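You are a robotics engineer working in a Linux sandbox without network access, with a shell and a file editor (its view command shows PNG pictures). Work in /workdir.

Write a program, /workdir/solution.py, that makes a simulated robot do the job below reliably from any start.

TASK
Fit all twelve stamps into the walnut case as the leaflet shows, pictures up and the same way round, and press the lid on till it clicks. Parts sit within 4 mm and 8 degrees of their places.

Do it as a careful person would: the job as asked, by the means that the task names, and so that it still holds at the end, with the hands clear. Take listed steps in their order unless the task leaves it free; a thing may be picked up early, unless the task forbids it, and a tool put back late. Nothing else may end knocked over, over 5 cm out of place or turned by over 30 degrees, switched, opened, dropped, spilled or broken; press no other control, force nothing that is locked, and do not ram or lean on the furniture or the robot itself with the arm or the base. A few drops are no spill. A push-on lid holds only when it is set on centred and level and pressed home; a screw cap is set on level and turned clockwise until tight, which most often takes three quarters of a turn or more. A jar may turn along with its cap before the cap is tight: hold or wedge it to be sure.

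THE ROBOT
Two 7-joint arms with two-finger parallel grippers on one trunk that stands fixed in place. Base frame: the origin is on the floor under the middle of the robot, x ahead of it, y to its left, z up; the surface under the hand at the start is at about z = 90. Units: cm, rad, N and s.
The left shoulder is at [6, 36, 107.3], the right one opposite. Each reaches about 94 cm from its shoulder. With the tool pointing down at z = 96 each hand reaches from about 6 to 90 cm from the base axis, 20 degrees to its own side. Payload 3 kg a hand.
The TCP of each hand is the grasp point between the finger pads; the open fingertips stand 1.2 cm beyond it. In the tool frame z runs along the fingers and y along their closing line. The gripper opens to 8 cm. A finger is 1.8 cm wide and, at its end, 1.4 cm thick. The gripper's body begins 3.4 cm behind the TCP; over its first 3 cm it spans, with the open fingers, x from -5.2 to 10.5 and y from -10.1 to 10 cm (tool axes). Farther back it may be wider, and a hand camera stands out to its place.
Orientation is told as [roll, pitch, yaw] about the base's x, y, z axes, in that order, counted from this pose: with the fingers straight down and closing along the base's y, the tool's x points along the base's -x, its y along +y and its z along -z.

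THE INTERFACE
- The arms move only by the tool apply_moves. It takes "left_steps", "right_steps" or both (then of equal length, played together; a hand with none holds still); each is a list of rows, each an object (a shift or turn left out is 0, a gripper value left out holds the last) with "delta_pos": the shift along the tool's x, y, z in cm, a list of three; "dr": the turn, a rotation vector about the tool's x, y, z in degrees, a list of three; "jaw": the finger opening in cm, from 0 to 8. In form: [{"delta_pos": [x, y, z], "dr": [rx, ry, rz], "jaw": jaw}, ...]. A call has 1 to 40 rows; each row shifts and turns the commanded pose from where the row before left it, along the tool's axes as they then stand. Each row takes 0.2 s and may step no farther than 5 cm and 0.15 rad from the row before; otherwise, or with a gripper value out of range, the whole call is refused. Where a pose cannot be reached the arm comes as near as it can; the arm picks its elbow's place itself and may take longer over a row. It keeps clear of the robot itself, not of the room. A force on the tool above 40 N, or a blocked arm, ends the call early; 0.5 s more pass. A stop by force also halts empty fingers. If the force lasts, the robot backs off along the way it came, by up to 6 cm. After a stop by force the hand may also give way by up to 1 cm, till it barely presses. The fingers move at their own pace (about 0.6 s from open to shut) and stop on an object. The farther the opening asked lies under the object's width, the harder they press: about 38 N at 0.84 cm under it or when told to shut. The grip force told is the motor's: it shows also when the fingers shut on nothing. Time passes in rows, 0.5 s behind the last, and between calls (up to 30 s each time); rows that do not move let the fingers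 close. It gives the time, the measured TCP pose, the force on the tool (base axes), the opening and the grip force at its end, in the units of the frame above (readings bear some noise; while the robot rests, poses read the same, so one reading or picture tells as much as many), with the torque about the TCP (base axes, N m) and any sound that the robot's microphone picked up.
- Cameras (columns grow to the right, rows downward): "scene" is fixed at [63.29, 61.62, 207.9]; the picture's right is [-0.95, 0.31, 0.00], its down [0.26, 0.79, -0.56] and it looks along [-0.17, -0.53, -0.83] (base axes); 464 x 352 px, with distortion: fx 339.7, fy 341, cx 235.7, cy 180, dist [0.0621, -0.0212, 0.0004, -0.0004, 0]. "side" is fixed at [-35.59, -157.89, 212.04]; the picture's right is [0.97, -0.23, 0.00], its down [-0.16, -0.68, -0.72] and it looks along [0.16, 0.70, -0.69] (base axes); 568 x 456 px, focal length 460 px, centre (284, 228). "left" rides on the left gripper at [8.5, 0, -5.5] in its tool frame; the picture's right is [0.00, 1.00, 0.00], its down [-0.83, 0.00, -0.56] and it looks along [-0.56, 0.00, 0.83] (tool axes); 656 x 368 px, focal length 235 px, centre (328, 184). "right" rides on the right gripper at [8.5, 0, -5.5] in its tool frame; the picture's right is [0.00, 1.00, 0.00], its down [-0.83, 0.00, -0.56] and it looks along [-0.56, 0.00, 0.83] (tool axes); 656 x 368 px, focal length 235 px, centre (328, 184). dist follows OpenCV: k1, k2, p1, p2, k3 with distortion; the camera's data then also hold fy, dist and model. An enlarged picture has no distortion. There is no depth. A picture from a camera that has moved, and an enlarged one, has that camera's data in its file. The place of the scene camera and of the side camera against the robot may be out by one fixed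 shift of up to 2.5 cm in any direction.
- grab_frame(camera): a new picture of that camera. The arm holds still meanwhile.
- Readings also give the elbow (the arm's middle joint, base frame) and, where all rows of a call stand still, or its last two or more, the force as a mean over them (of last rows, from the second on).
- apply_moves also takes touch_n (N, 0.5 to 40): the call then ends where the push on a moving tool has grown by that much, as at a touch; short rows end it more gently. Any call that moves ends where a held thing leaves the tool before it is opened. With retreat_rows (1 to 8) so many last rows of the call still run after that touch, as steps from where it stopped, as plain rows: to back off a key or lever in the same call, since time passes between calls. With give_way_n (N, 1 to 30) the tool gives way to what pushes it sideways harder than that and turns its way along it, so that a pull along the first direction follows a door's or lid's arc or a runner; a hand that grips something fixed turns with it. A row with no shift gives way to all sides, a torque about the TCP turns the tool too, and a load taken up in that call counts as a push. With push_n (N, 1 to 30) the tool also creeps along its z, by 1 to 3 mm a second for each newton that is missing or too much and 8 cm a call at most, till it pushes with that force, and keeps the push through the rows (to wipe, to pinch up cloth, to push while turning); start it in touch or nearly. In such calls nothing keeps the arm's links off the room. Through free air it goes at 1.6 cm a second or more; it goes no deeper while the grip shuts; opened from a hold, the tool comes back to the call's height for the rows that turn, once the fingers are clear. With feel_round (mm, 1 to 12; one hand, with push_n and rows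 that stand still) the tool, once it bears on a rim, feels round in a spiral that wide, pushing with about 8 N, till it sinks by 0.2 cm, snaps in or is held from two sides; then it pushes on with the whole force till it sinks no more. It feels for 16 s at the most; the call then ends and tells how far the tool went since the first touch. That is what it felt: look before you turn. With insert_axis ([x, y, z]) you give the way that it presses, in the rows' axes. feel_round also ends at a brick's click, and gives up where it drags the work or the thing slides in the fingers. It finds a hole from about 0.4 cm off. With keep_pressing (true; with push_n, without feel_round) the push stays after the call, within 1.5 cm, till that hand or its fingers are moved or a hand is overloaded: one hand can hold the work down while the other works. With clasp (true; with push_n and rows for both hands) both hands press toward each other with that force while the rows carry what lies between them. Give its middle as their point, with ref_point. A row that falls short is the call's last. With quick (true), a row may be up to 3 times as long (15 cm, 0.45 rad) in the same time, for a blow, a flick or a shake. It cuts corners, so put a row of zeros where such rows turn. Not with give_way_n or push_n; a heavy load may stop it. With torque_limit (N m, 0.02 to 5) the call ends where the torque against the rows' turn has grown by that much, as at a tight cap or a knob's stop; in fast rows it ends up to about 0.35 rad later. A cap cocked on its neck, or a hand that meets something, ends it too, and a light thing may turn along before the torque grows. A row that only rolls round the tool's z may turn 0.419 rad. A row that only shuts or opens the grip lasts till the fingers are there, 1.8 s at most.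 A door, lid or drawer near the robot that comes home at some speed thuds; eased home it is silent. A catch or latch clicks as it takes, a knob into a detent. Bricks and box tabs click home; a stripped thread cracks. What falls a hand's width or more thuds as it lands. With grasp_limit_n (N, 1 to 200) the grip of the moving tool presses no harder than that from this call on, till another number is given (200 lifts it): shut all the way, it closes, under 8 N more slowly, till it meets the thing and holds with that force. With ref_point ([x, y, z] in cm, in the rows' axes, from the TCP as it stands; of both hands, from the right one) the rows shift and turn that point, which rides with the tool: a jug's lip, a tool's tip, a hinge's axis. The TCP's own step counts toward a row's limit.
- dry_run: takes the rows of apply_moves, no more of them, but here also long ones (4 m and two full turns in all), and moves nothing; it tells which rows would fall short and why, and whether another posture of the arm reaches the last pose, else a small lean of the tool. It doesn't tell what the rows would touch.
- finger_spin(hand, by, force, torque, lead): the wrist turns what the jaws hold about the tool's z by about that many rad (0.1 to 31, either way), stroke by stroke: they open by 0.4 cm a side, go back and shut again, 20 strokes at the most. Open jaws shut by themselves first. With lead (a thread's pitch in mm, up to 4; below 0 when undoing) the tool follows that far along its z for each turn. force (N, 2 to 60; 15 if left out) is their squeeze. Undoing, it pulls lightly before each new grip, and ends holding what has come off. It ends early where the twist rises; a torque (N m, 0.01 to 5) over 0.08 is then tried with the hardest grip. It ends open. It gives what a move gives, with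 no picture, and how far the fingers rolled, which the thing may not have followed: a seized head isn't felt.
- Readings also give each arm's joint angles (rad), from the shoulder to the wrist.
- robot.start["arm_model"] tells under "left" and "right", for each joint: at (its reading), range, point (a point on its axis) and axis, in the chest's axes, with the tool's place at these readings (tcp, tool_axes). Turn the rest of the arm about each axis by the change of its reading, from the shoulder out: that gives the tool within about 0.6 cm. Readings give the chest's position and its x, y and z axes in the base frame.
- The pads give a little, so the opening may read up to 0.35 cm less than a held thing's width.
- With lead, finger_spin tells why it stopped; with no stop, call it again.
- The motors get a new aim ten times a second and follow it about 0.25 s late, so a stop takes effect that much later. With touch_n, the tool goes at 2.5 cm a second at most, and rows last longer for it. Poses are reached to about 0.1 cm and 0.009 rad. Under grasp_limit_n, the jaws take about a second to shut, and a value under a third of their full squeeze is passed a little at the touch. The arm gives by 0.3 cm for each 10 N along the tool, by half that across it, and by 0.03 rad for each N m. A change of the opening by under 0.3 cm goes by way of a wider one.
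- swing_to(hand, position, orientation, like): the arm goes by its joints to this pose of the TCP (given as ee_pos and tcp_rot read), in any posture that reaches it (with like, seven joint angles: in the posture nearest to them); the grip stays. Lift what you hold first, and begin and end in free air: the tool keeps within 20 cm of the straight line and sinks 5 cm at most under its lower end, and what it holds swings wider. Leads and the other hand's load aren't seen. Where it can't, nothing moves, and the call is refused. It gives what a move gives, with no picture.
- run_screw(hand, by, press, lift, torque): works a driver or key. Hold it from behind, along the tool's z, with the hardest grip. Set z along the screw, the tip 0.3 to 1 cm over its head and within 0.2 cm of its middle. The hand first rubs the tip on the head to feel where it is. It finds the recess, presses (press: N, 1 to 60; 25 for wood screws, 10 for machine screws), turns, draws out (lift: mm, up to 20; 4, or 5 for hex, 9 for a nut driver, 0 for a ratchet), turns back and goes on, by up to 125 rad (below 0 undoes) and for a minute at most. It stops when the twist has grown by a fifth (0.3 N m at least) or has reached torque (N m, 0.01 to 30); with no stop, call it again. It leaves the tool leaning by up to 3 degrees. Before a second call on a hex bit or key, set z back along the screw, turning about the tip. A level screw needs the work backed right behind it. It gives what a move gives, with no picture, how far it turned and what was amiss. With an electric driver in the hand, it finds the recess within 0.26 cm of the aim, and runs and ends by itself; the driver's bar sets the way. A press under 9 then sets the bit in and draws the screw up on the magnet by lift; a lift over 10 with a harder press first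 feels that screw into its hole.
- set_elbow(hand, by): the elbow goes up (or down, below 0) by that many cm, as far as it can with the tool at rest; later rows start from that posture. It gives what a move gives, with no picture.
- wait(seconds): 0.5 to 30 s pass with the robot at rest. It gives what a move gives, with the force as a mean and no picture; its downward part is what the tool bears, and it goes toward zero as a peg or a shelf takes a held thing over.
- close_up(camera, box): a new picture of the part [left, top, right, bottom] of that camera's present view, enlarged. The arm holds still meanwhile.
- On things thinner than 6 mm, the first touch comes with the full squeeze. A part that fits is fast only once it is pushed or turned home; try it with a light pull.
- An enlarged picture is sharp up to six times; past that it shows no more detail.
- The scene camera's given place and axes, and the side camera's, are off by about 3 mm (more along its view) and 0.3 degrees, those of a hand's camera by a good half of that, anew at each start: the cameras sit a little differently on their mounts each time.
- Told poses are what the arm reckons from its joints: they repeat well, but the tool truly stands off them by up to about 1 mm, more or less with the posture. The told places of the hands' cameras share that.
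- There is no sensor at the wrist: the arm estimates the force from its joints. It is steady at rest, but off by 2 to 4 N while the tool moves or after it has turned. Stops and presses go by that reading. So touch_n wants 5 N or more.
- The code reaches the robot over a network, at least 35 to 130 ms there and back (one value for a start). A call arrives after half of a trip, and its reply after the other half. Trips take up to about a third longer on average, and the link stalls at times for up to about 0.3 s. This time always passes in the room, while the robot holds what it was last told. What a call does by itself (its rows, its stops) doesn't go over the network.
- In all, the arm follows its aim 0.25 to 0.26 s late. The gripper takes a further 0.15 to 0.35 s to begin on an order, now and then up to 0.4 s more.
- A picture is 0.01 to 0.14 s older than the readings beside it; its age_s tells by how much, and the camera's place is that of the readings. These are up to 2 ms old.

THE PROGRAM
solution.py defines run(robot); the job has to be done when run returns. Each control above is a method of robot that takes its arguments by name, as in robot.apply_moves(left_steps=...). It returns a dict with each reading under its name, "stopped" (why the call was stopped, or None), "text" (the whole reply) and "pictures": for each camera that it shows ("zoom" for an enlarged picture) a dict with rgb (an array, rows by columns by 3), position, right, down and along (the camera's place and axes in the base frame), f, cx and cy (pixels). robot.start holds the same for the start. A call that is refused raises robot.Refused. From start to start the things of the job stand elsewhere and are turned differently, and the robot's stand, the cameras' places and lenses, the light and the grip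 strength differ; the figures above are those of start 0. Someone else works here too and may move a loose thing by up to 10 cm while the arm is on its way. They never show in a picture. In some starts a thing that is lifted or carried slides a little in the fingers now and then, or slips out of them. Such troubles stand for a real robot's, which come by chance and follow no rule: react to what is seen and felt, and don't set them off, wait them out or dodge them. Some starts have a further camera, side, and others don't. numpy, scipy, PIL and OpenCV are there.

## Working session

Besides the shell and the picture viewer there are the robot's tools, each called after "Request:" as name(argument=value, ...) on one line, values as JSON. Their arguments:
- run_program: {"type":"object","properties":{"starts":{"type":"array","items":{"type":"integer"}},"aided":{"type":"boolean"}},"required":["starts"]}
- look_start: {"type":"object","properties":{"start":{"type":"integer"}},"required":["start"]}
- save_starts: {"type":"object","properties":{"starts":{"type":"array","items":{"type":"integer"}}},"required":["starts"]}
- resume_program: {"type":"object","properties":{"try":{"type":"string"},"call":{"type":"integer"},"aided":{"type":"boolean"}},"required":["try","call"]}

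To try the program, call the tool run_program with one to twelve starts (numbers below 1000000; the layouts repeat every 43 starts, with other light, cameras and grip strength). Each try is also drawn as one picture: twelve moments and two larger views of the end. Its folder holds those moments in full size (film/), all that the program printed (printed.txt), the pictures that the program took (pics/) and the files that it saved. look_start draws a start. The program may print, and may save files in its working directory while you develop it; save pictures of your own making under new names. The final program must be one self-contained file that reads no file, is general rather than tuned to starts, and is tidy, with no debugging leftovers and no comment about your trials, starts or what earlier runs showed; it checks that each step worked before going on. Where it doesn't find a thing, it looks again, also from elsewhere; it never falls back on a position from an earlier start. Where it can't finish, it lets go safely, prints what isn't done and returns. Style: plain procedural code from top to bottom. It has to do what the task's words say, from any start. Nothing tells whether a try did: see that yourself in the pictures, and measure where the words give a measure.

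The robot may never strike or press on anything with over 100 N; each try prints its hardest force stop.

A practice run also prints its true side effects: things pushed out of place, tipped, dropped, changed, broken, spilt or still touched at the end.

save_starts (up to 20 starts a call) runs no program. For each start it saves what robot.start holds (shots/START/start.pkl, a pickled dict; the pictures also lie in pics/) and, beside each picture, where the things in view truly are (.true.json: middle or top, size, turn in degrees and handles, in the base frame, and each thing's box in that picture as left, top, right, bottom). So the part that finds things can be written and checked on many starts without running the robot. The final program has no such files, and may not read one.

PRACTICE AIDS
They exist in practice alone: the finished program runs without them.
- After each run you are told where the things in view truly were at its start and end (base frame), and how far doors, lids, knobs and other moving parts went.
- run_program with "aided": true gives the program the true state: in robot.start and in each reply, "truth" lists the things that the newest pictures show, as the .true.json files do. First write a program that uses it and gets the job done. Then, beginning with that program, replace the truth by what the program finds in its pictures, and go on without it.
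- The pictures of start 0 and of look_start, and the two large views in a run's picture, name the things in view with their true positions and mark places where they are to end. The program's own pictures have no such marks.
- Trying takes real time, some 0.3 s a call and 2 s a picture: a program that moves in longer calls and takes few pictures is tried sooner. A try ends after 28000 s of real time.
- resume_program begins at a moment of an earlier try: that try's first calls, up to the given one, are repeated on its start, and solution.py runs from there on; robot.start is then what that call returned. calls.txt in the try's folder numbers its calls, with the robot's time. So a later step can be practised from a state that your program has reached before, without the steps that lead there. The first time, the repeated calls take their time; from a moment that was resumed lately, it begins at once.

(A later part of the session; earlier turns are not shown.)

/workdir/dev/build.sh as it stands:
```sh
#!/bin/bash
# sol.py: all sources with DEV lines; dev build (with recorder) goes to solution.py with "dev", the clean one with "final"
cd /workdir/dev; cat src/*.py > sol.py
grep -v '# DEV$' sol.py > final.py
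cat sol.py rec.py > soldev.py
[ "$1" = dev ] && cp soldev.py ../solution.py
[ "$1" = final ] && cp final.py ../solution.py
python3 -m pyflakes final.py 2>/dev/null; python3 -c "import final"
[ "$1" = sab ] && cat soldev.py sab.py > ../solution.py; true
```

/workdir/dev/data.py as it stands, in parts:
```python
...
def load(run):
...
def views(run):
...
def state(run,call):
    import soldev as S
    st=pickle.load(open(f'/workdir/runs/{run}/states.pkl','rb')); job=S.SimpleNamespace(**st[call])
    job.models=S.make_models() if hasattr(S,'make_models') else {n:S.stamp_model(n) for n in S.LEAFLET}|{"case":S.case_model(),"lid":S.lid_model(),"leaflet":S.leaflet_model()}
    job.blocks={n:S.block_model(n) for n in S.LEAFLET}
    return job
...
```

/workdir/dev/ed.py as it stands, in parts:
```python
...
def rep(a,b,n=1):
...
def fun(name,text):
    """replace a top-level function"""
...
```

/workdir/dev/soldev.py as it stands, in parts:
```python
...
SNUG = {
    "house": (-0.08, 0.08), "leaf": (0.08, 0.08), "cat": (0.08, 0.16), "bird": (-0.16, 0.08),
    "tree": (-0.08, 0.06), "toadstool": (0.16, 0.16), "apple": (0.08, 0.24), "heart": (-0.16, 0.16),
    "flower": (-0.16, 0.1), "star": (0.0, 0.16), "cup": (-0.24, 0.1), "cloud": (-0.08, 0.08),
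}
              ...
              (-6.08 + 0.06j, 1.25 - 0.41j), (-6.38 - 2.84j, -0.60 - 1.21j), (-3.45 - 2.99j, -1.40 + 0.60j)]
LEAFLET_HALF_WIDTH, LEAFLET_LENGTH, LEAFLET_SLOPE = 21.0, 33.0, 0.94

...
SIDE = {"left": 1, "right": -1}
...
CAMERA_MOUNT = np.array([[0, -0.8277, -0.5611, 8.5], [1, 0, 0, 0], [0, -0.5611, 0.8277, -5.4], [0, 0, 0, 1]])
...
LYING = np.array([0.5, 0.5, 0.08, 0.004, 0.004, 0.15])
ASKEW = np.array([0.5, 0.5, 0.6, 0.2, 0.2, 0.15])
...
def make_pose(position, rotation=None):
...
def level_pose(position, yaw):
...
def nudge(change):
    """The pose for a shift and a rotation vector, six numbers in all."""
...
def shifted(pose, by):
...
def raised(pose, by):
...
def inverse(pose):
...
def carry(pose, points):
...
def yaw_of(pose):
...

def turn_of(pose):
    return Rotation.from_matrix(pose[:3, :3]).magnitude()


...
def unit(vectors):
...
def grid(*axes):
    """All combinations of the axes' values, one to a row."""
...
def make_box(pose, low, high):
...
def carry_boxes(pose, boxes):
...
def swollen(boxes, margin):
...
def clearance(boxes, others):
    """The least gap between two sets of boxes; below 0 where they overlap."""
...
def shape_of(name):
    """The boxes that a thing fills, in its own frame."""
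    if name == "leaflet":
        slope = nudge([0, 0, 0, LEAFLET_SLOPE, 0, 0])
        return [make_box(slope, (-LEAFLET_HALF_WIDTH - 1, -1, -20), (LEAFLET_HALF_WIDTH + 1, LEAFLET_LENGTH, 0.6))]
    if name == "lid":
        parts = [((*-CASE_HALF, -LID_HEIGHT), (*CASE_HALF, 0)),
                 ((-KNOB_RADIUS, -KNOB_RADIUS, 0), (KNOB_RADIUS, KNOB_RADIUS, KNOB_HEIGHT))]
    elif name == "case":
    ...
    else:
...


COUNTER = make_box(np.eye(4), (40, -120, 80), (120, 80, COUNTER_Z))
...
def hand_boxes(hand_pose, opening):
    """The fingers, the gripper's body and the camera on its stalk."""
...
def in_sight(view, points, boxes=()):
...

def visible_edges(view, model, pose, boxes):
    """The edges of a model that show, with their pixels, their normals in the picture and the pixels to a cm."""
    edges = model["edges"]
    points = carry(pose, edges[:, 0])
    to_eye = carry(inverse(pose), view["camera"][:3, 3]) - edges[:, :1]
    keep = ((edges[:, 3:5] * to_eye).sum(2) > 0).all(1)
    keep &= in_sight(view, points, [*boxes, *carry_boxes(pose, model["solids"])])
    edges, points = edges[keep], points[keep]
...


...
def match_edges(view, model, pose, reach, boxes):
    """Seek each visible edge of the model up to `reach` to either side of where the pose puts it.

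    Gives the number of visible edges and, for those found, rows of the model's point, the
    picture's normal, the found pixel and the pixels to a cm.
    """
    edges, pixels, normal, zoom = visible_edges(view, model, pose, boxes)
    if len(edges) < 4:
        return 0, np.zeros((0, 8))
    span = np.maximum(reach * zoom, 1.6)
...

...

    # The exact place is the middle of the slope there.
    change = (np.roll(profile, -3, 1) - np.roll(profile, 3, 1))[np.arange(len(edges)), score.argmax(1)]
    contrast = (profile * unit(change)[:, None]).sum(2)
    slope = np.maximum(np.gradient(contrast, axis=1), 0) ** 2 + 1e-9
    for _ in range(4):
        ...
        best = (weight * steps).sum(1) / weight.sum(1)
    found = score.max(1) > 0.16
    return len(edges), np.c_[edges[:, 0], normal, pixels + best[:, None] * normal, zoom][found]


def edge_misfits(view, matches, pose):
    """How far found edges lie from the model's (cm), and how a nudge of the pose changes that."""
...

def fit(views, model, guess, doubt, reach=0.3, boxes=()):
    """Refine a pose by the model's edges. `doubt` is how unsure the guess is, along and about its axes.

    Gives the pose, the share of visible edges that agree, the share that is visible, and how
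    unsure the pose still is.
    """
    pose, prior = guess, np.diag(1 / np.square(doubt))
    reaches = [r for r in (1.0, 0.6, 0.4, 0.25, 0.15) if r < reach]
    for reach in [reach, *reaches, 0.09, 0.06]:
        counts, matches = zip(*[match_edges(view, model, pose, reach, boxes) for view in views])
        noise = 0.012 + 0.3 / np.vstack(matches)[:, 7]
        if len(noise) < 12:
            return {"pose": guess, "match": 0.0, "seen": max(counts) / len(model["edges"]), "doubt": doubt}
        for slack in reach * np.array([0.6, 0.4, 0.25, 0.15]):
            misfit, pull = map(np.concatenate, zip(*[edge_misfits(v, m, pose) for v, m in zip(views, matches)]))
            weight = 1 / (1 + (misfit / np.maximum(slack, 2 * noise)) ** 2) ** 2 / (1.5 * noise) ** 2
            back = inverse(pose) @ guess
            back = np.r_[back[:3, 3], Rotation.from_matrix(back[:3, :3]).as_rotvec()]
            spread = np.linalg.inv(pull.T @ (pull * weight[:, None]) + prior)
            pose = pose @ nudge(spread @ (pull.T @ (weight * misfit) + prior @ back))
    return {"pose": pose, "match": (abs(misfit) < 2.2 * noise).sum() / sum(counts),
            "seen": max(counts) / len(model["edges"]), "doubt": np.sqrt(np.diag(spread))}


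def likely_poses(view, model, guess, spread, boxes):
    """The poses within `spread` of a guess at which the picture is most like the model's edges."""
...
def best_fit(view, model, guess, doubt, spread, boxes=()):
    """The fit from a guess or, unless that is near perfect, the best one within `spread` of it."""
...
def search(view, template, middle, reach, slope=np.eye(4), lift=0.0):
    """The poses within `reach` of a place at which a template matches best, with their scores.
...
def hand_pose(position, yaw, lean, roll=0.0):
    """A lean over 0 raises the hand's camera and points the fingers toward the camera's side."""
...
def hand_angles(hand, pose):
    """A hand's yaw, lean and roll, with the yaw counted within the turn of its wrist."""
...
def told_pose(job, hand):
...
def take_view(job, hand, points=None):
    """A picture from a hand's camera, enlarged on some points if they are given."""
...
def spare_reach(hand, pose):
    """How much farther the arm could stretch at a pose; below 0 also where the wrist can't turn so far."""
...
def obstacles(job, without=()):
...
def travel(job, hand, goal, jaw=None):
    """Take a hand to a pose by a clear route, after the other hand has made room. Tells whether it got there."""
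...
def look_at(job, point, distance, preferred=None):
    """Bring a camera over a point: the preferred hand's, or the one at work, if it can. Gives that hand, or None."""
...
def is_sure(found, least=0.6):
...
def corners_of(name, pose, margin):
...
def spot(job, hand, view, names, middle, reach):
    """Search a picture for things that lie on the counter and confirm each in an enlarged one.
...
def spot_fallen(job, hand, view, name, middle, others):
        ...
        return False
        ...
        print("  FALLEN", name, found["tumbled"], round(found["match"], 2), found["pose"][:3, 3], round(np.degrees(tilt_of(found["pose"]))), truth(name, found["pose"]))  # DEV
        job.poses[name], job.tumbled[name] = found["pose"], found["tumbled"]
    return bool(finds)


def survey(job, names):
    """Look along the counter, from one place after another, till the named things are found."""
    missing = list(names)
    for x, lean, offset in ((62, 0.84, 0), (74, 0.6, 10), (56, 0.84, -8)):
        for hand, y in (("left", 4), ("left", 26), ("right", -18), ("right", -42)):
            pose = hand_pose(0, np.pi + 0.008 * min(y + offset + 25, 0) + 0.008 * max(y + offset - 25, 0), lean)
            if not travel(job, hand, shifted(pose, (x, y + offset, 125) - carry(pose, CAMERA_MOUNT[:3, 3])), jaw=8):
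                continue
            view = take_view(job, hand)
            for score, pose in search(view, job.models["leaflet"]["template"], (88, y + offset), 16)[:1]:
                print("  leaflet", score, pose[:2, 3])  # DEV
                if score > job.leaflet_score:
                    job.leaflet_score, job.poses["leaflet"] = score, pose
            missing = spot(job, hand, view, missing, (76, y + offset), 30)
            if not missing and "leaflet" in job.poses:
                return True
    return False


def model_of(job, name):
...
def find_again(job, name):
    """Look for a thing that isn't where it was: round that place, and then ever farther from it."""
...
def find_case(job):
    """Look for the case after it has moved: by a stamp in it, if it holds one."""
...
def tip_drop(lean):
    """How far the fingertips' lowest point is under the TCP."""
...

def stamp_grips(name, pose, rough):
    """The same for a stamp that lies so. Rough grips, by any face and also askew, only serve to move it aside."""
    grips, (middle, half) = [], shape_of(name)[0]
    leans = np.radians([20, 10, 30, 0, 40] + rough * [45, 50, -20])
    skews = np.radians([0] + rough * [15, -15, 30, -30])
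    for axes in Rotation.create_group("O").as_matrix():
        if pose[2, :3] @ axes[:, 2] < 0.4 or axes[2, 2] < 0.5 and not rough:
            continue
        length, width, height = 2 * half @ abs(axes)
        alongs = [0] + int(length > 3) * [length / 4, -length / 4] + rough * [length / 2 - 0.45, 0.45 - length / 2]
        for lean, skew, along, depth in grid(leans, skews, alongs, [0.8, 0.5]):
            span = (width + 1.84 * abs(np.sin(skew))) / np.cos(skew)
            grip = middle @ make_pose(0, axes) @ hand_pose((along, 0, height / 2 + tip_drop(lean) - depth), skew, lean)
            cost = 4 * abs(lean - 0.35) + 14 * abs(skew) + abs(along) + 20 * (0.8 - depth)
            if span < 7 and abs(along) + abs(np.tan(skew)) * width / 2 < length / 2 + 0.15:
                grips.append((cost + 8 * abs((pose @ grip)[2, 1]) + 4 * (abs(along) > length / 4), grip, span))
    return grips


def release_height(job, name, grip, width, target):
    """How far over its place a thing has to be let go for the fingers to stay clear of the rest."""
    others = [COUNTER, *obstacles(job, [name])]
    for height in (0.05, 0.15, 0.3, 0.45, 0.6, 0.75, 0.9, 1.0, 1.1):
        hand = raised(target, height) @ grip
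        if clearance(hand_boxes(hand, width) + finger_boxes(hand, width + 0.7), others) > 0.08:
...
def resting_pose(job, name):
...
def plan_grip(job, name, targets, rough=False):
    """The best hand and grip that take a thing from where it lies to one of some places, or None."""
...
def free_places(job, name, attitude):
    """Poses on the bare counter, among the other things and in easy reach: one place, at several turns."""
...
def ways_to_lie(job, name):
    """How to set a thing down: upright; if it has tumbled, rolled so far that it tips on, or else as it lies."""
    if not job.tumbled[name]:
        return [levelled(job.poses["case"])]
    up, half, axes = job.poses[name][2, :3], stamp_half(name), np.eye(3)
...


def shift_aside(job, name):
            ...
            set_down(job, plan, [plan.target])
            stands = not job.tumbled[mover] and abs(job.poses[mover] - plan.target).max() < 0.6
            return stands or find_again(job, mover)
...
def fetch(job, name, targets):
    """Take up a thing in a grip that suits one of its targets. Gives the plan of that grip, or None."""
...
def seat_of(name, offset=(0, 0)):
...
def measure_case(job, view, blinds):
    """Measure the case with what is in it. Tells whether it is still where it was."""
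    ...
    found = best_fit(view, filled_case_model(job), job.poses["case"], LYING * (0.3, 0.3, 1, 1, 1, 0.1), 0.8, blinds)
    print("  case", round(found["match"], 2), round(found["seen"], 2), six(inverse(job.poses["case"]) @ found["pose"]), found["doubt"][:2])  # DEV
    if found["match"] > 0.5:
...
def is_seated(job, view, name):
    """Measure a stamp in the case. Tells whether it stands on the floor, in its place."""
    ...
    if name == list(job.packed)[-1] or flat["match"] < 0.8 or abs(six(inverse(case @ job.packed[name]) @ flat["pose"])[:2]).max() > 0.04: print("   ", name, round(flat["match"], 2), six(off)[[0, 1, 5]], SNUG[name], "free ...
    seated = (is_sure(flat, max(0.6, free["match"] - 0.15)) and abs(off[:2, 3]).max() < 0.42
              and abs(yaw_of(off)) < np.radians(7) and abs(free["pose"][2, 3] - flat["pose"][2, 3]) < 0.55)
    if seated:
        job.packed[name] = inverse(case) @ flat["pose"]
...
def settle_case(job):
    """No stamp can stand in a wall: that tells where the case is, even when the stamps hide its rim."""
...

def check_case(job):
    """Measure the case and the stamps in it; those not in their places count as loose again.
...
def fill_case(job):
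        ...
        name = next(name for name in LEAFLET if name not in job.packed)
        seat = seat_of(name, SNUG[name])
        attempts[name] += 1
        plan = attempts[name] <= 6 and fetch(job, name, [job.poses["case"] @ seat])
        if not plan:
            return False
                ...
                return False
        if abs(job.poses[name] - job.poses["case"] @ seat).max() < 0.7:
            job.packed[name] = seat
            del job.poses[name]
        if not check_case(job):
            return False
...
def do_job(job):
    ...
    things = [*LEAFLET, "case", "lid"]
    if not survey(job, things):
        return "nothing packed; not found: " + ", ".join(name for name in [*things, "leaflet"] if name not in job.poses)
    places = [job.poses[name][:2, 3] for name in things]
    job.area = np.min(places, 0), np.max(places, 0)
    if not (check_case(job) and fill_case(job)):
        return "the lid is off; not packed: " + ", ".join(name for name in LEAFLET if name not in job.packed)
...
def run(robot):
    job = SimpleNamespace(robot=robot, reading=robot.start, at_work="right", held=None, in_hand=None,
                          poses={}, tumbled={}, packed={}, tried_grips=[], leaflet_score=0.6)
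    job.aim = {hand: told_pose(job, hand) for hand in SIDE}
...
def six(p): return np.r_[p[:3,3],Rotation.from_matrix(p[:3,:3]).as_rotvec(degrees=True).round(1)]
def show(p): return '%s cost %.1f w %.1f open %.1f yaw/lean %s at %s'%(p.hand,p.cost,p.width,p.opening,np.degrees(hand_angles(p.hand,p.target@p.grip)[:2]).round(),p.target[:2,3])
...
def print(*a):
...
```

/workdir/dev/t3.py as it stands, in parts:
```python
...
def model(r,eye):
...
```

View /tmp/m.png

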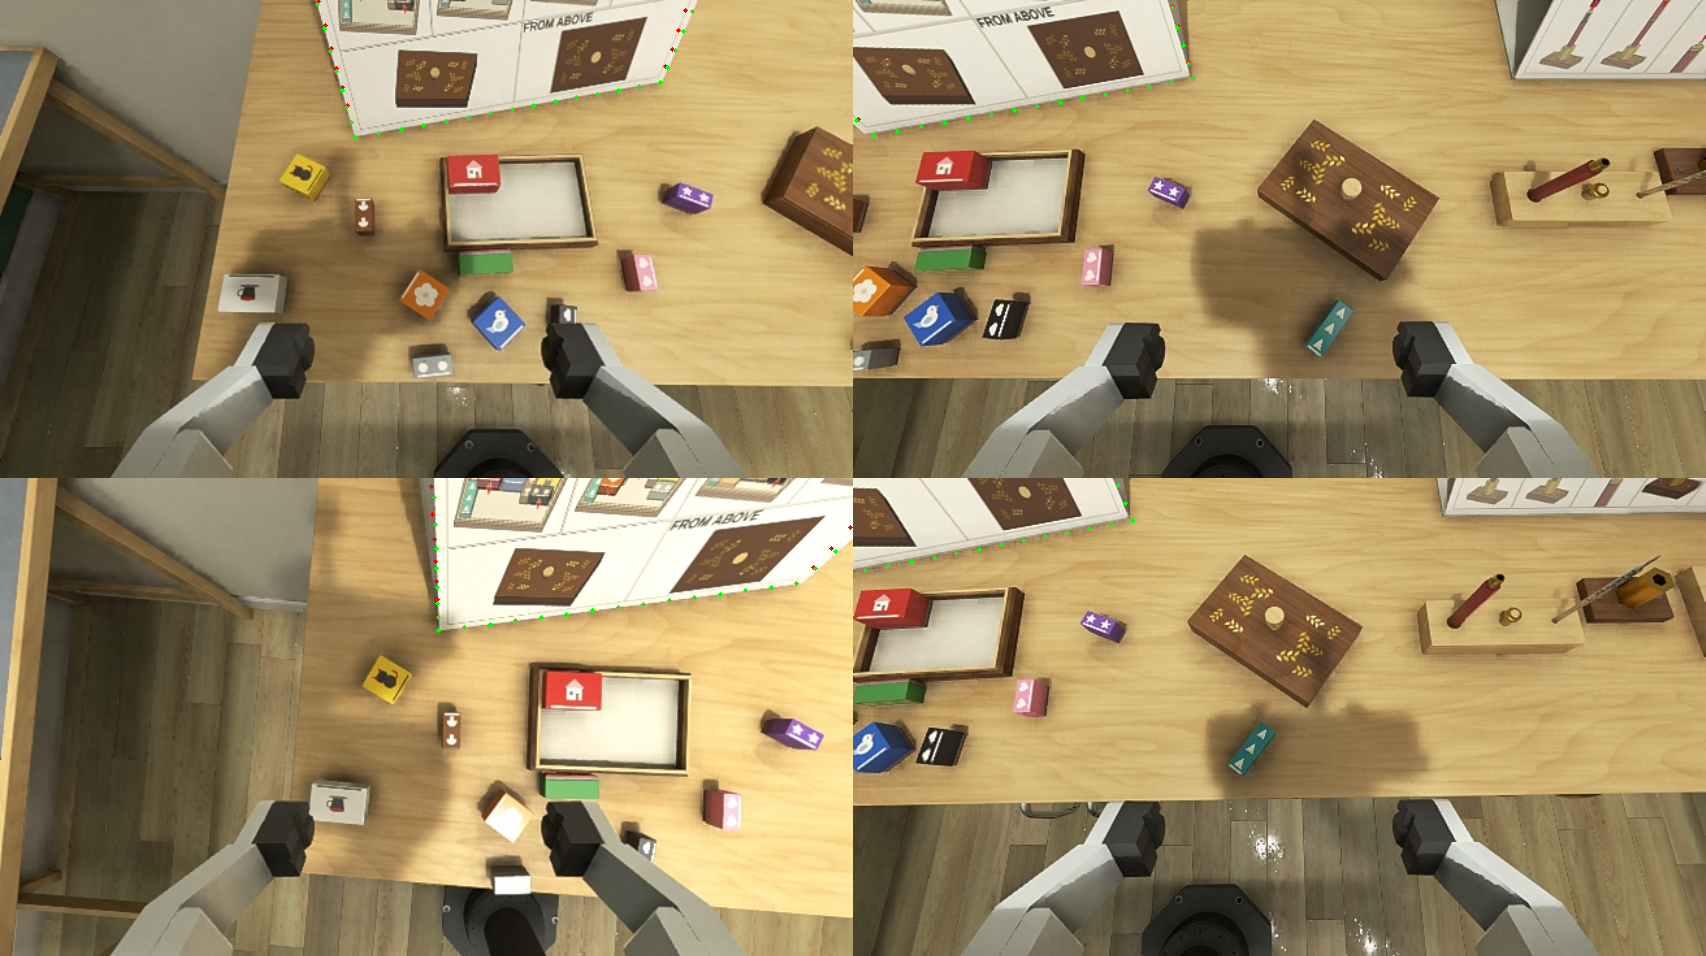

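```bash
cd /workdir/dev; sed -i 's/= 21.0, 33.0, 0.94/= 21.0, 30.0, 1.08/' src/00_head.py; sed -i 's/(-LEAFLET_HALF_WIDTH - 1, -1, -20), (LEAFLET_HALF_WIDTH + 1, LEAFLET_LENGTH, 0.6)/(-LEAFLET_HALF_WIDTH - 0.6, 0, -17), (LEAFLET_HALF_WIDTH + 0.6, LEAFLET_LENGTH, 0.5)/' src/20_models.py; ./build.sh; cat > /tmp/a.py <<'E'
from data import *
from soldev import *
job=state('018_start6',60); log=load('018_start6')
LT=[make_box(level_pose((97.8,17,90),np.radians(-77.2))@make_pose((0,-9.65,0))@nudge([0,0,0,1.08,0,0]),(-21,0,-17),(21,30,0))]
for c in (62,64,71):
    job.reading=log[c][2]; print(c,[round(clearance([b],LT),2) for b in hand_boxes(told_pose(job,'left'),4.9)[4:]])
src=resting_pose(job,'leaf'); L=carry_boxes(job.poses['leaflet'],shape_of('leaflet')); R=[]
for lean,skew,roll,along in grid([30,40,50,55],[0,-15,-30],[0,15,30,-15,-30],[-1.5,-2.1,-2.5]):
    P=src@make_pose((along,0,tip_drop(np.radians(lean))-1.2))@nudge([0,0,0,np.radians(roll),0,0])@hand_pose(0,np.radians(180+skew),np.radians(lean))
    s=spare_reach('left',P); cl=[clearance([b],L+[COUNTER]) for b in hand_boxes(P,4)[4:]]
    if s>0 and min(cl)>0: R.append((round(np.degrees(np.arccos(abs(P[:3,1]@src[:3,1])))),lean,skew,roll,along,round(s,1),np.round(cl,1)))
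for r in sorted(R,key=lambda r:r[0])[:24]: print(*r)
E
./p /tmp/a.py | paste - -; cat t12.py | head -40
```

```text
62 [np.float64(0.71), np.float64(2.55), np.float64(2.46)]	64 [np.float64(-0.43), np.float64(1.71), np.float64(2.38)]
71 [np.float64(-0.59), np.float64(1.87), np.float64(2.51)]	
from data import *
from soldev import *
V=views('009_start0'); T=V[-1]['truth']
for n in ('cloud','apple'):
    m=stamp_model(n)
    for v in V:
        if v['f']<260:
            c=search(v,m['template'],tpose(T[n])[:2,3],3)
            if c: print(n,v['call'],round(c[0][0],2),six(inverse(tpose(T[n]))@c[0][1]),round(fit([v],m,c[0][1],LYING)['match'],2),sample(v['rgb'],project(v,carry(tpose(T[n]),[[[0,.5,0],[1,0,0]]]))).round().tolist())
```

```bash
cd /workdir/dev && cat > /tmp/a.py <<'E'
from data import *
from soldev import *
job=state('018_start6',60)
LT=[make_box(level_pose((97.8,17,90),np.radians(-77.2))@make_pose((0,-9.65,0))@nudge([0,0,0,1.08,0,0]),(-21,0,-17),(21,30,0))]
src=resting_pose(job,'leaf'); L=carry_boxes(job.poses['leaflet'],shape_of('leaflet')); R=[]
for lean,skew,roll,along in grid([30,40,50,55,60,65],[0,-15,-30,-45],[0,10,20,-10,-20],[-1.5,-2.3]):
    P=src@make_pose((along,0,tip_drop(np.radians(lean))-1.))@nudge([0,0,0,np.radians(roll),0,0])@hand_pose(0,np.radians(180+skew),np.radians(lean))
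    s=spare_reach('left',P); B=hand_boxes(P,4); cl=[clearance(B,x) for x in (LT,L,[COUNTER])]
    if s>0 and cl[2]>0 and cl[0]>-.3: R.append((round(np.degrees(np.arccos(abs(P[:3,1]@src[:3,1])))),lean,skew,roll,along,round(s,1),np.round(cl,1)))
for r in sorted(R,key=lambda r:r[0])[:16]: print(*r)
print('across its length')
for yaw,lean,skew,roll in grid([90,-90],[-20,0,20,40],[0,15,-15],[0,10,20,30,-10,-20,-30]):
    P=src@make_pose((0,0,tip_drop(np.radians(lean))-1.3))@level_pose(0,np.radians(yaw))@nudge([0,0,0,np.radians(roll),0,0])@hand_pose(0,np.radians(skew),np.radians(lean))
    s=spare_reach('left',P); B=hand_boxes(P,7.5); cl=[clearance(B,x) for x in (LT,L,[COUNTER])]
    if s>-1.5 and cl[2]>-.7 and cl[0]>-.3: print(yaw,lean,skew,roll,round(s,1),np.round(cl,1))
E
./p /tmp/a.py | paste - -
```

```text
30 65.0 -30.0 0.0 -2.3 3.2 [-0.2 -0.4  0.8]	31 50.0 -30.0 -10.0 -2.3 5.5 [-0.1 -0.3  1. ]
31 55.0 -30.0 -10.0 -2.3 6.0 [0.2 0.  0.6]	31 60.0 -30.0 -10.0 -1.5 6.6 [-0.1 -0.3  0.1]
31 60.0 -30.0 -10.0 -2.3 6.6 [0.5 0.3 0.1]	46 30.0 -45.0 -10.0 -1.5 0.7 [-0.2 -0.4  1.2]
46 30.0 -45.0 -10.0 -2.3 0.7 [0.3 0.1 1.2]	46 40.0 -45.0 -10.0 -1.5 1.0 [0.6 0.4 1.2]
46 40.0 -45.0 -10.0 -2.3 1.0 [1.1 0.9 1.2]	46 50.0 -45.0 -10.0 -1.5 1.4 [1.3 1.1 1.1]
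46 50.0 -45.0 -10.0 -2.3 1.4 [1.8 1.6 1.1]	46 55.0 -45.0 -10.0 -1.5 1.8 [1.6 1.4 0.7]
46 55.0 -45.0 -10.0 -2.3 1.9 [2.1 1.9 0.7]	48 30.0 -45.0 -20.0 -1.5 1.7 [0.9 0.7 0.8]
48 30.0 -45.0 -20.0 -2.3 1.7 [1.4 1.2 0.8]	48 40.0 -45.0 -20.0 -1.5 2.6 [1.7 1.5 0.2]
across its length	90.0 40.0 0.0 -20.0 -0.1 [-0.2 -0.2 -0.4]
90.0 40.0 15.0 -10.0 0.4 [-0.2 -0.3  0.5]	-90.0 -20.0 0.0 20.0 0.2 [ 2.7  2.6 -0.4]
-90.0 -20.0 15.0 10.0 -1.0 [1.4 1.2 0.5]	-90.0 -20.0 15.0 20.0 1.6 [ 1.1  1.  -0.3]
-90.0 -20.0 -15.0 20.0 -1.3 [ 2.3  2.2 -0.3]	-90.0 0.0 0.0 20.0 -0.6 [ 0.4  0.3 -0.4]
```

```bash
cd /workdir/dev && cat > /tmp/b.py <<'E'
from data import *
from soldev import *
import soldev as S
for run,calls in (('018_start28',(182,184,186)),):
  V={v['call']:v for v in views(run)}
  for c in calls:
    job=state(run,c-1); v=V[c]; measure_case(job,v,[]); out=[]
    for n in job.packed:
        g=job.poses['case']@job.packed[n]; m=job.models[n]
        fr=best_fit(v,m,g,ASKEW,.5); fl=best_fit(v,m,g,LYING*(1,1,.01,.01,.01,1),.5)
        out.append('%s %.2f/%.2f s%.1f z%.2f'%(n[:4],fl['match'],fr['match'],fl['seen'],(fr['pose']-g)[2,3]))
    print(c,'; '.join(out).replace('0.','.'))
E
./p /tmp/b.py; cat > /tmp/e.py <<'E'
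from ed import *
rep('''    Gives the number of visible edges and, for those found, rows of the model's point, the
    picture's normal, the found pixel and the pixels to a cm.
''','''    Gives the number of edges that aren't hidden or lost in glare and, for those found, rows of the model's
    point, the picture's normal, the found pixel, the pixels to a cm and the way in which glare spreads over it.
''')
rep('np.zeros((0, 8))','np.zeros((0, 9))')
rep('''    change = (np.roll(profile, -3, 1) - np.roll(profile, 3, 1))[np.arange(len(edges)), score.argmax(1)]
    contrast = (profile * unit(change)[:, None]).sum(2)
''','''    behind, ahead = [profile[np.arange(len(edges)), (score.argmax(1) + k) % len(steps)] for k in (-4, 4)]
    contrast = (profile * unit(ahead - behind)[:, None]).sum(2)
''')
rep('''    found = score.max(1) > 0.16
    return len(edges), np.c_[edges[:, 0], normal, pixels + best[:, None] * normal, zoom][found]
''','''    found, lost = score.max(1) > 0.16, profile[:, abs(steps) < 3].min((1, 2)) > 215
    glare = (unit(ahead - behind) ** 2 * (1.0 * (behind > 247) - (ahead > 247))).sum(1)
    return (found | ~lost).sum(), np.c_[edges[:, 0], normal, pixels + best[:, None] * normal, zoom, glare][found]
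''')
fun('fit','''
def fit(views, model, guess, doubt, reach=0.3, boxes=()):
    """Refine a pose by the model's edges. `doubt` is how unsure the guess is, along and about its axes.

    How far glare spreads is fitted along with it. Gives the pose, the share of visible edges that
    agree, and the share that is visible.
    """
    pose, bloom, prior = guess, 0.0, np.diag(1 / np.square([*doubt, 0.5]))
    reaches = [r for r in (1.0, 0.6, 0.4, 0.25, 0.15) if r < reach]
    for reach in [reach, *reaches, 0.09, 0.06]:
        counts, matches = zip(*[match_edges(view, model, pose, reach, boxes) for view in views])
        zoom, glare = np.vstack(matches)[:, 7:].T
        noise, seen = 0.012 + 0.3 / zoom, max(counts) / len(model["edges"])
        if len(noise) < 12:
            return {"pose": guess, "match": 0.0, "seen": seen}
        for slack in reach * np.array([0.6, 0.4, 0.25, 0.15]):
            misfit, pull = map(np.concatenate, zip(*[edge_misfits(v, m, pose) for v, m in zip(views, matches)]))
            misfit, pull = misfit - bloom * glare / zoom, np.c_[pull, glare / zoom]
            weight = 1 / (1 + (misfit / np.maximum(slack, 2 * noise)) ** 2) ** 2 / (1.5 * noise) ** 2
            back = inverse(pose) @ guess
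            back = np.r_[back[:3, 3], Rotation.from_matrix(back[:3, :3]).as_rotvec(), -bloom]
            step = np.linalg.solve(pull.T @ (pull * weight[:, None]) + prior, pull.T @ (weight * misfit) + prior @ back)
            pose, bloom = pose @ nudge(step[:6]), bloom + step[6]
    return {"pose": pose, "match": (abs(misfit) < 2.2 * noise).sum() / sum(counts), "seen": seen}
''')
rep(', found["doubt"][:2])  # DEV',')  # DEV')
fun('stamp_grips','''
def stamp_grips(name, pose, rough):
    """The same for a stamp that lies so. Rough grips, by any face and also askew, only serve to move it aside."""
    grips, (middle, half) = [], shape_of(name)[0]
    turns = np.radians(grid([0] + rough * [15, -15, 30, -30, 40, -40], [20, 10, 30, 0, 40] + rough * [47, 54, -20],
                            [0] + rough * [10, -10]))
    for axes in Rotation.create_group("O").as_matrix():
        if pose[2, :3] @ axes[:, 2] < 0.4 or axes[2, 2] < 0.5 and not rough:
            continue
        length, width, height = 2 * half @ abs(axes)
        alongs = [0] + int(length > 3) * [length / 4, -length / 4] + rough * [length / 2 - 0.5, 0.5 - length / 2]
        for skew, lean, roll in turns:
            turn = nudge([0, 0, 0, roll, 0, 0]) @ hand_pose(0, skew, lean)
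            span = (width + 1.84 * abs(np.sin(skew))) / np.cos(skew) + abs(roll)
            for along, depth in grid(alongs, [0.8, 0.5]):
                on_both_pads = (abs(along) + abs(np.tan(skew)) * width / 2 < length / 2 - 0.3
                                and depth - abs(roll) * span / 2 > 0.45)
                if span < 7 and on_both_pads:
                    grip = middle @ make_pose(0, axes) @ shifted(turn, (along, 0, height / 2 + tip_drop(lean) - depth))
                    cost = (4 * abs(lean - 0.35) + 14 * (abs(skew) + abs(roll)) + 20 * (0.8 - depth) + abs(along)
                            + 4 * (abs(along) > length / 4) + 8 * abs((pose @ grip)[2, 1]))
                    grips.append((cost, grip, span))
    return grips
''')
fun('check_case','''
def is_near(pose, target, tolerance):
    off = inverse(target) @ pose
    return max(abs(off[:3, 3]).max(), 4 * turn_of(off)) < tolerance


def count_as_packed(job, name, tolerance):
    """Take a loose stamp as packed if it lies in its seat."""
    seat = seat_of(name, SNUG[name])
    if not job.tumbled[name] and is_near(job.poses[name], job.poses["case"] @ seat, tolerance):
        job.packed[name] = seat
        del job.poses[name]


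def check_case(job):
    """Measure the case and the stamps in it; those not in their places count as loose again.

    What glare hides from one place is looked at from another, or with the other hand's camera.
    Tells whether everything was found.
    """
    doubtful, misses, other = list(job.packed), 0, next(hand for hand in SIDE if hand != job.at_work)
    for x, y, preferred in ((4, -2.5, None), (-4, 2.5, None), (-2, -4, None), (2, 3, other), (-3, -1, other)):
        hand = look_at(job, carry(job.poses["case"], (x, y, 0)), 22, preferred)
        if not hand:
            continue
        view = take_view(job, hand, corners_of("case", raised(job.poses["case"], 3), 1))
        if not measure_case(job, view, []):
            misses += 1
            if misses % 2 == 0 and not find_case(job):
                return False
            continue
        doubt, blinds = LYING * (0.04, 0.04, 0.2, 0.1, 0.1, 0.02), swollen(obstacles(job, ["case"]), 0.12)
        job.poses["case"] = fit([view], job.models["case"], job.poses["case"], doubt, 0.1, blinds)["pose"]
        doubtful = [name for name in doubtful if not is_seated(job, view, name)]
        if not doubtful:
            break
    for name in doubtful:
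        print("  NOT SEATED", name)  # DEV
        job.poses[name] = job.poses["case"] @ job.packed.pop(name)
    settle_case(job)
    for name in doubtful:
        if not find_again(job, name):
            return False
        count_as_packed(job, name, 0.33)
    return True
''')
rep('''        if abs(job.poses[name] - job.poses["case"] @ seat).max() < 0.7:
            job.packed[name] = seat
            del job.poses[name]
''','''        count_as_packed(job, name, 0.7)
''')
rep('''        seat = seat_of(name, SNUG[name])
        attempts[name] += 1
        plan = attempts[name] <= 6 and fetch(job, name, [job.poses["case"] @ seat])
''','''        attempts[name] += 1
        plan = attempts[name] <= 8 and fetch(job, name, [job.poses["case"] @ seat_of(name, SNUG[name])])
''')
rep('abs(job.poses[mover] - plan.target).max() < 0.6','is_near(job.poses[mover], plan.target, 0.4)')
rep('''    seated = (is_sure(flat, max(0.6, free["match"] - 0.15)) and abs(off[:2, 3]).max() < 0.42
              and abs(yaw_of(off)) < np.radians(7) and abs(free["pose"][2, 3] - flat["pose"][2, 3]) < 0.55)
''','''    seated = (is_sure(flat, max(0.6, free["match"] - 0.15)) and flat["seen"] > 0.6
              and abs(off[:2, 3]).max() < 0.42 and abs(yaw_of(off)) < np.radians(7)
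              and abs(free["pose"][2, 3] - flat["pose"][2, 3]) < 0.55)
''')
fun('survey','''
def survey(job, names):
    """Look along the counter, from one place after another, for the leaflet and the named things."""
    missing, leaflet_score = list(names), 0.6
    for x, lean, offset in ((62, 0.84, 0), (74, 0.6, 10), (56, 0.84, -8)):
        for hand, y in (("left", 4), ("left", 26), ("right", -18), ("right", -42)):
            y += offset
            pose = hand_pose(0, np.pi + 0.008 * (y - np.clip(y, -25, 25)), lean)
            if not travel(job, hand, shifted(pose, (x, y, 125) - carry(pose, CAMERA_MOUNT[:3, 3])), jaw=8):
                continue
            view = take_view(job, hand)
            for score, pose in search(view, job.models["leaflet"]["template"], (88, max(y, -18)), 16)[:1]:
                print("  leaflet", score, pose[:2, 3])  # DEV
                if score > leaflet_score:
                    leaflet_score, job.poses["leaflet"] = score, pose
            missing = spot(job, hand, view, missing, (76, y), 30)
            if not missing and "leaflet" in job.poses:
                return
''')
rep('''    if not survey(job, things):
        return "nothing packed; not found: " + ", ".join(name for name in [*things, "leaflet"] if name not in job.poses)
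''','''    survey(job, things)
    for name in ["leaflet", *things]:
        if name not in job.poses and (name == "leaflet" or not find_again(job, name)):
            return f"nothing is packed, as the {name} was not found"
''')
rep(', tried_grips=[], leaflet_score=0.6)',', tried_grips=[])')
E
./p /tmp/e.py && ./build.sh && sed -i 's/^    job.blocks=/    job.tumbled=getattr(job,"tumbled",dict.fromkeys([*S.LEAFLET,"lid","case"],False)); job.blocks=/' data.py && ./p /tmp/b.py
```

```text
  case 0.72 0.48 [-0.01 -0.    0.05  0.4   0.1   0.  ] [0. 0.]
182 hous .52/.57 s1.0 z.56; leaf .53/.50 s1.0 z.08; cat .58/.66 s1.0 z-.51; bird .68/.80 s1.0 z.21; tree .89/.85 s1.0 z.00; toad .63/.71 s1.0 z1.08; appl .81/.81 s1.0 z.18; hear .27/.27 s1.0 z-.24; flow .93/.93 s1.0 z.23
  case 0.81 0.5 [ 0.02 -0.02 -0.03 -0.5  -0.   -0.1 ] [0. 0.]
184 hous 1.00/1.00 s1.0 z.12; leaf .75/.71 s1.0 z1.07; cat .58/.71 s1.0 z-.39; bird .99/.99 s1.0 z.13; tree .89/.89 s1.0 z.04; toad 1.00/1.00 s1.0 z-.00; appl .12/.16 s1.0 z.64; hear .99/.99 s1.0 z.06; flow .99/.99 s1.0 z.02
  case 0.55 0.47 [-0.01 -0.01  0.03 -0.1  -0.2  -0.1 ] [0.   0.01]
186 hous .85/.87 s1.0 z.34; leaf .56/.57 s1.0 z-.50; cat .54/.60 s1.0 z-.16; bird .45/.60 s1.0 z.63; tree .92/.84 s1.0 z.08; toad .63/.72 s1.0 z.47; appl .28/.32 s1.0 z.83; hear .30/.34 s1.0 z.85; flow .90/.90 s1.0 z.20
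  case 0.86 0.41 [-0.01 -0.02  0.02  0.1   0.1  -0.  ]
182 hous .99/.99 s.8 z.13; leaf .75/.71 s.9 z-.03; cat .83/.84 s1.0 z.01; bird .98/.98 s.8 z-.01; tree .90/.91 s1.0 z-.02; toad .87/.85 s1.0 z.22; appl .98/.98 s.8 z.24; hear .97/.97 s.2 z-.04; flow .98/.98 s.9 z.22
  case 0.91 0.47 [ 0.02 -0.02 -0.02 -0.4  -0.1  -0.  ]
184 hous 1.00/1.00 s1.0 z.11; leaf .90/.91 s1.0 z.41; cat .87/.87 s1.0 z.03; bird .99/.99 s1.0 z.08; tree .89/.89 s1.0 z.03; toad 1.00/1.00 s1.0 z-.01; appl .89/.83 s.1 z-.03; hear .99/.99 s1.0 z.06; flow .99/.99 s1.0 z.01
  case 0.81 0.41 [-0.02  0.    0.01  0.   -0.3   0.  ]
186 hous .98/.98 s1.0 z.11; leaf .74/.77 s1.0 z.06; cat .71/.71 s1.0 z-.01; bird .81/.82 s.8 z.01; tree .91/.89 s1.0 z.04; toad .89/.89 s1.0 z.22; appl .84/.89 s.3 z.80; hear .92/.96 s.3 z.63; flow .99/.99 s.9 z.20
```

```bash
cd /workdir/dev && cat > /tmp/e.py <<'E'
from ed import *
rep('''def visible_edges(view, model, pose, boxes):''','''def facing_edges(view, model, pose):
    edges = model["edges"]
    to_eye = carry(inverse(pose), view["camera"][:3, 3]) - edges[:, :1]
    return edges[((edges[:, 3:5] * to_eye).sum(2) > 0).all(1)]


def visible_edges(view, model, pose, boxes):''')
rep('''    edges = model["edges"]
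    points = carry(pose, edges[:, 0])
    to_eye = carry(inverse(pose), view["camera"][:3, 3]) - edges[:, :1]
    keep = ((edges[:, 3:5] * to_eye).sum(2) > 0).all(1)
    keep &= in_sight(''','''    edges = facing_edges(view, model, pose)
    points = carry(pose, edges[:, 0])
    keep = in_sight(''')
rep('max(counts) / len(model["edges"])','counts[0] / (len(facing_edges(views[0], model, pose)) + 1)')
rep('axes[2, 2] < 0.5 and not rough:','axes[2, 2] < 0.5 and is_upright(pose):')
rep('''def turn_of(pose):''','''def is_upright(pose):
    return pose[2, 2] > 0.7


def turn_of(pose):''')
rep('''job.tumbled[name] = found["pose"], found["tumbled"]''','''job.tumbled[name] = found["pose"], found["tumbled"] or not is_upright(found["pose"])''')
rep('''    if not job.tumbled[name]:
        return [levelled''','''    if is_upright(job.poses[name]):
        return [levelled''')
E
./p /tmp/e.py && ./build.sh sab && cat > /tmp/a.py <<'E'
from data import *
from soldev import *
import time
job=state('018_start6',60); t=time.time()
p=plan_grip(job,'leaf',free_places(job,'leaf',ways_to_lie(job,'leaf')[0]),True); print(p and (show(p),six(p.grip),np.degrees(hand_angles('left',p.source@p.grip))),time.time()-t,len(stamp_grips('leaf',job.poses['leaf'],True)))
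E
./p /tmp/a.py
```

```text
None 0.879967212677002 1376
```

```bash
cd /workdir/dev && cat >> /tmp/a.py <<'E'
src=resting_pose(job,'leaf'); L=carry_boxes(job.poses['leaflet'],shape_of('leaflet')); R=[]
for c,g,w in stamp_grips('leaf',src,True):
    P=src@g; s=spare_reach('left',P); B=hand_boxes(P,w+.6); cl=[clearance(B,x) for x in (L,[COUNTER])]
    if s>-.5 and min(cl)>-.3: R.append((round(c,1),np.degrees(hand_angles('left',P)).round(),g[:3,3].round(1),round(s,1),np.round(cl,1),round(w,1)))
for r in sorted(R,key=lambda r:r[0])[:12]: print(*r)
E
./p /tmp/a.py
```

```text
None 0.8958203792572021 1376
13.6 [-202.   54.    0.] [-1.5  0.   0.7] 0.8 [-0.2  1.8] 4.1
19.6 [-202.   54.    0.] [-1.5  0.   1. ] 0.8 [-0.1  2.1] 4.1
```

```bash
cd /workdir/dev && cat > /tmp/e.py <<'E'
from ed import *
rep('''                on_both_pads = (abs(along) + abs(np.tan(skew)) * width / 2 < length / 2 - 0.3
                                and depth - abs(roll) * span / 2 > 0.45)
                if span < 7 and on_both_pads:
                    grip = middle @ make_pose(0, axes) @ shifted(turn, (along, 0, height / 2 + tip_drop(lean) - depth))
''','''                if span < 7 and abs(along) + abs(np.tan(skew)) * width / 2 < length / 2 - 0.3:
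                    z = height / 2 + tip_drop(lean) - depth - abs(roll) * width / 2
                    grip = middle @ make_pose(0, axes) @ shifted(turn, (along, 0, z))
''')
E
./p /tmp/e.py && ./build.sh sab && ./p /tmp/a.py
```

```text
('left cost 20.5 w 4.2 open 5.8 yaw/lean [-178.   53.] at [58.47 -0.2 ]', array([ -1.48,   0.  ,   0.56, 134.8 , -44.6 ,  63.8 ]), array([-192.39,   52.78,   12.71])) 0.8848426342010498 2496
13.6 [-202.   54.    0.] [-1.5  0.   0.7] 0.8 [-0.2  1.8] 4.1
16.2 [-195.   46.   11.] [-1.5  0.   0.6] 2.2 [-0.3  1.2] 4.2
16.6 [-192.   53.   13.] [-1.5  0.   0.6] 2.6 [0.2 1.2] 4.2
17.1 [-189.   60.   15.] [-1.5  0.   0.5] 3.1 [0.7 0.8] 4.2
19.6 [-202.   54.    0.] [-1.5  0.   1. ] 0.8 [-0.1  2.1] 4.1
21.7 [-189.   60.   15.] [0.  0.  0.8] 3.1 [-0.2  1.1] 4.2
22.2 [-195.   46.   11.] [-1.5  0.   0.9] 2.2 [-0.1  1.5] 4.2
22.6 [-192.   53.   13.] [-1.5  0.   0.9] 2.6 [0.3 1.5] 4.2
23.1 [-189.   60.   15.] [-1.5  0.   0.8] 3.1 [0.8 1.1] 4.2
```

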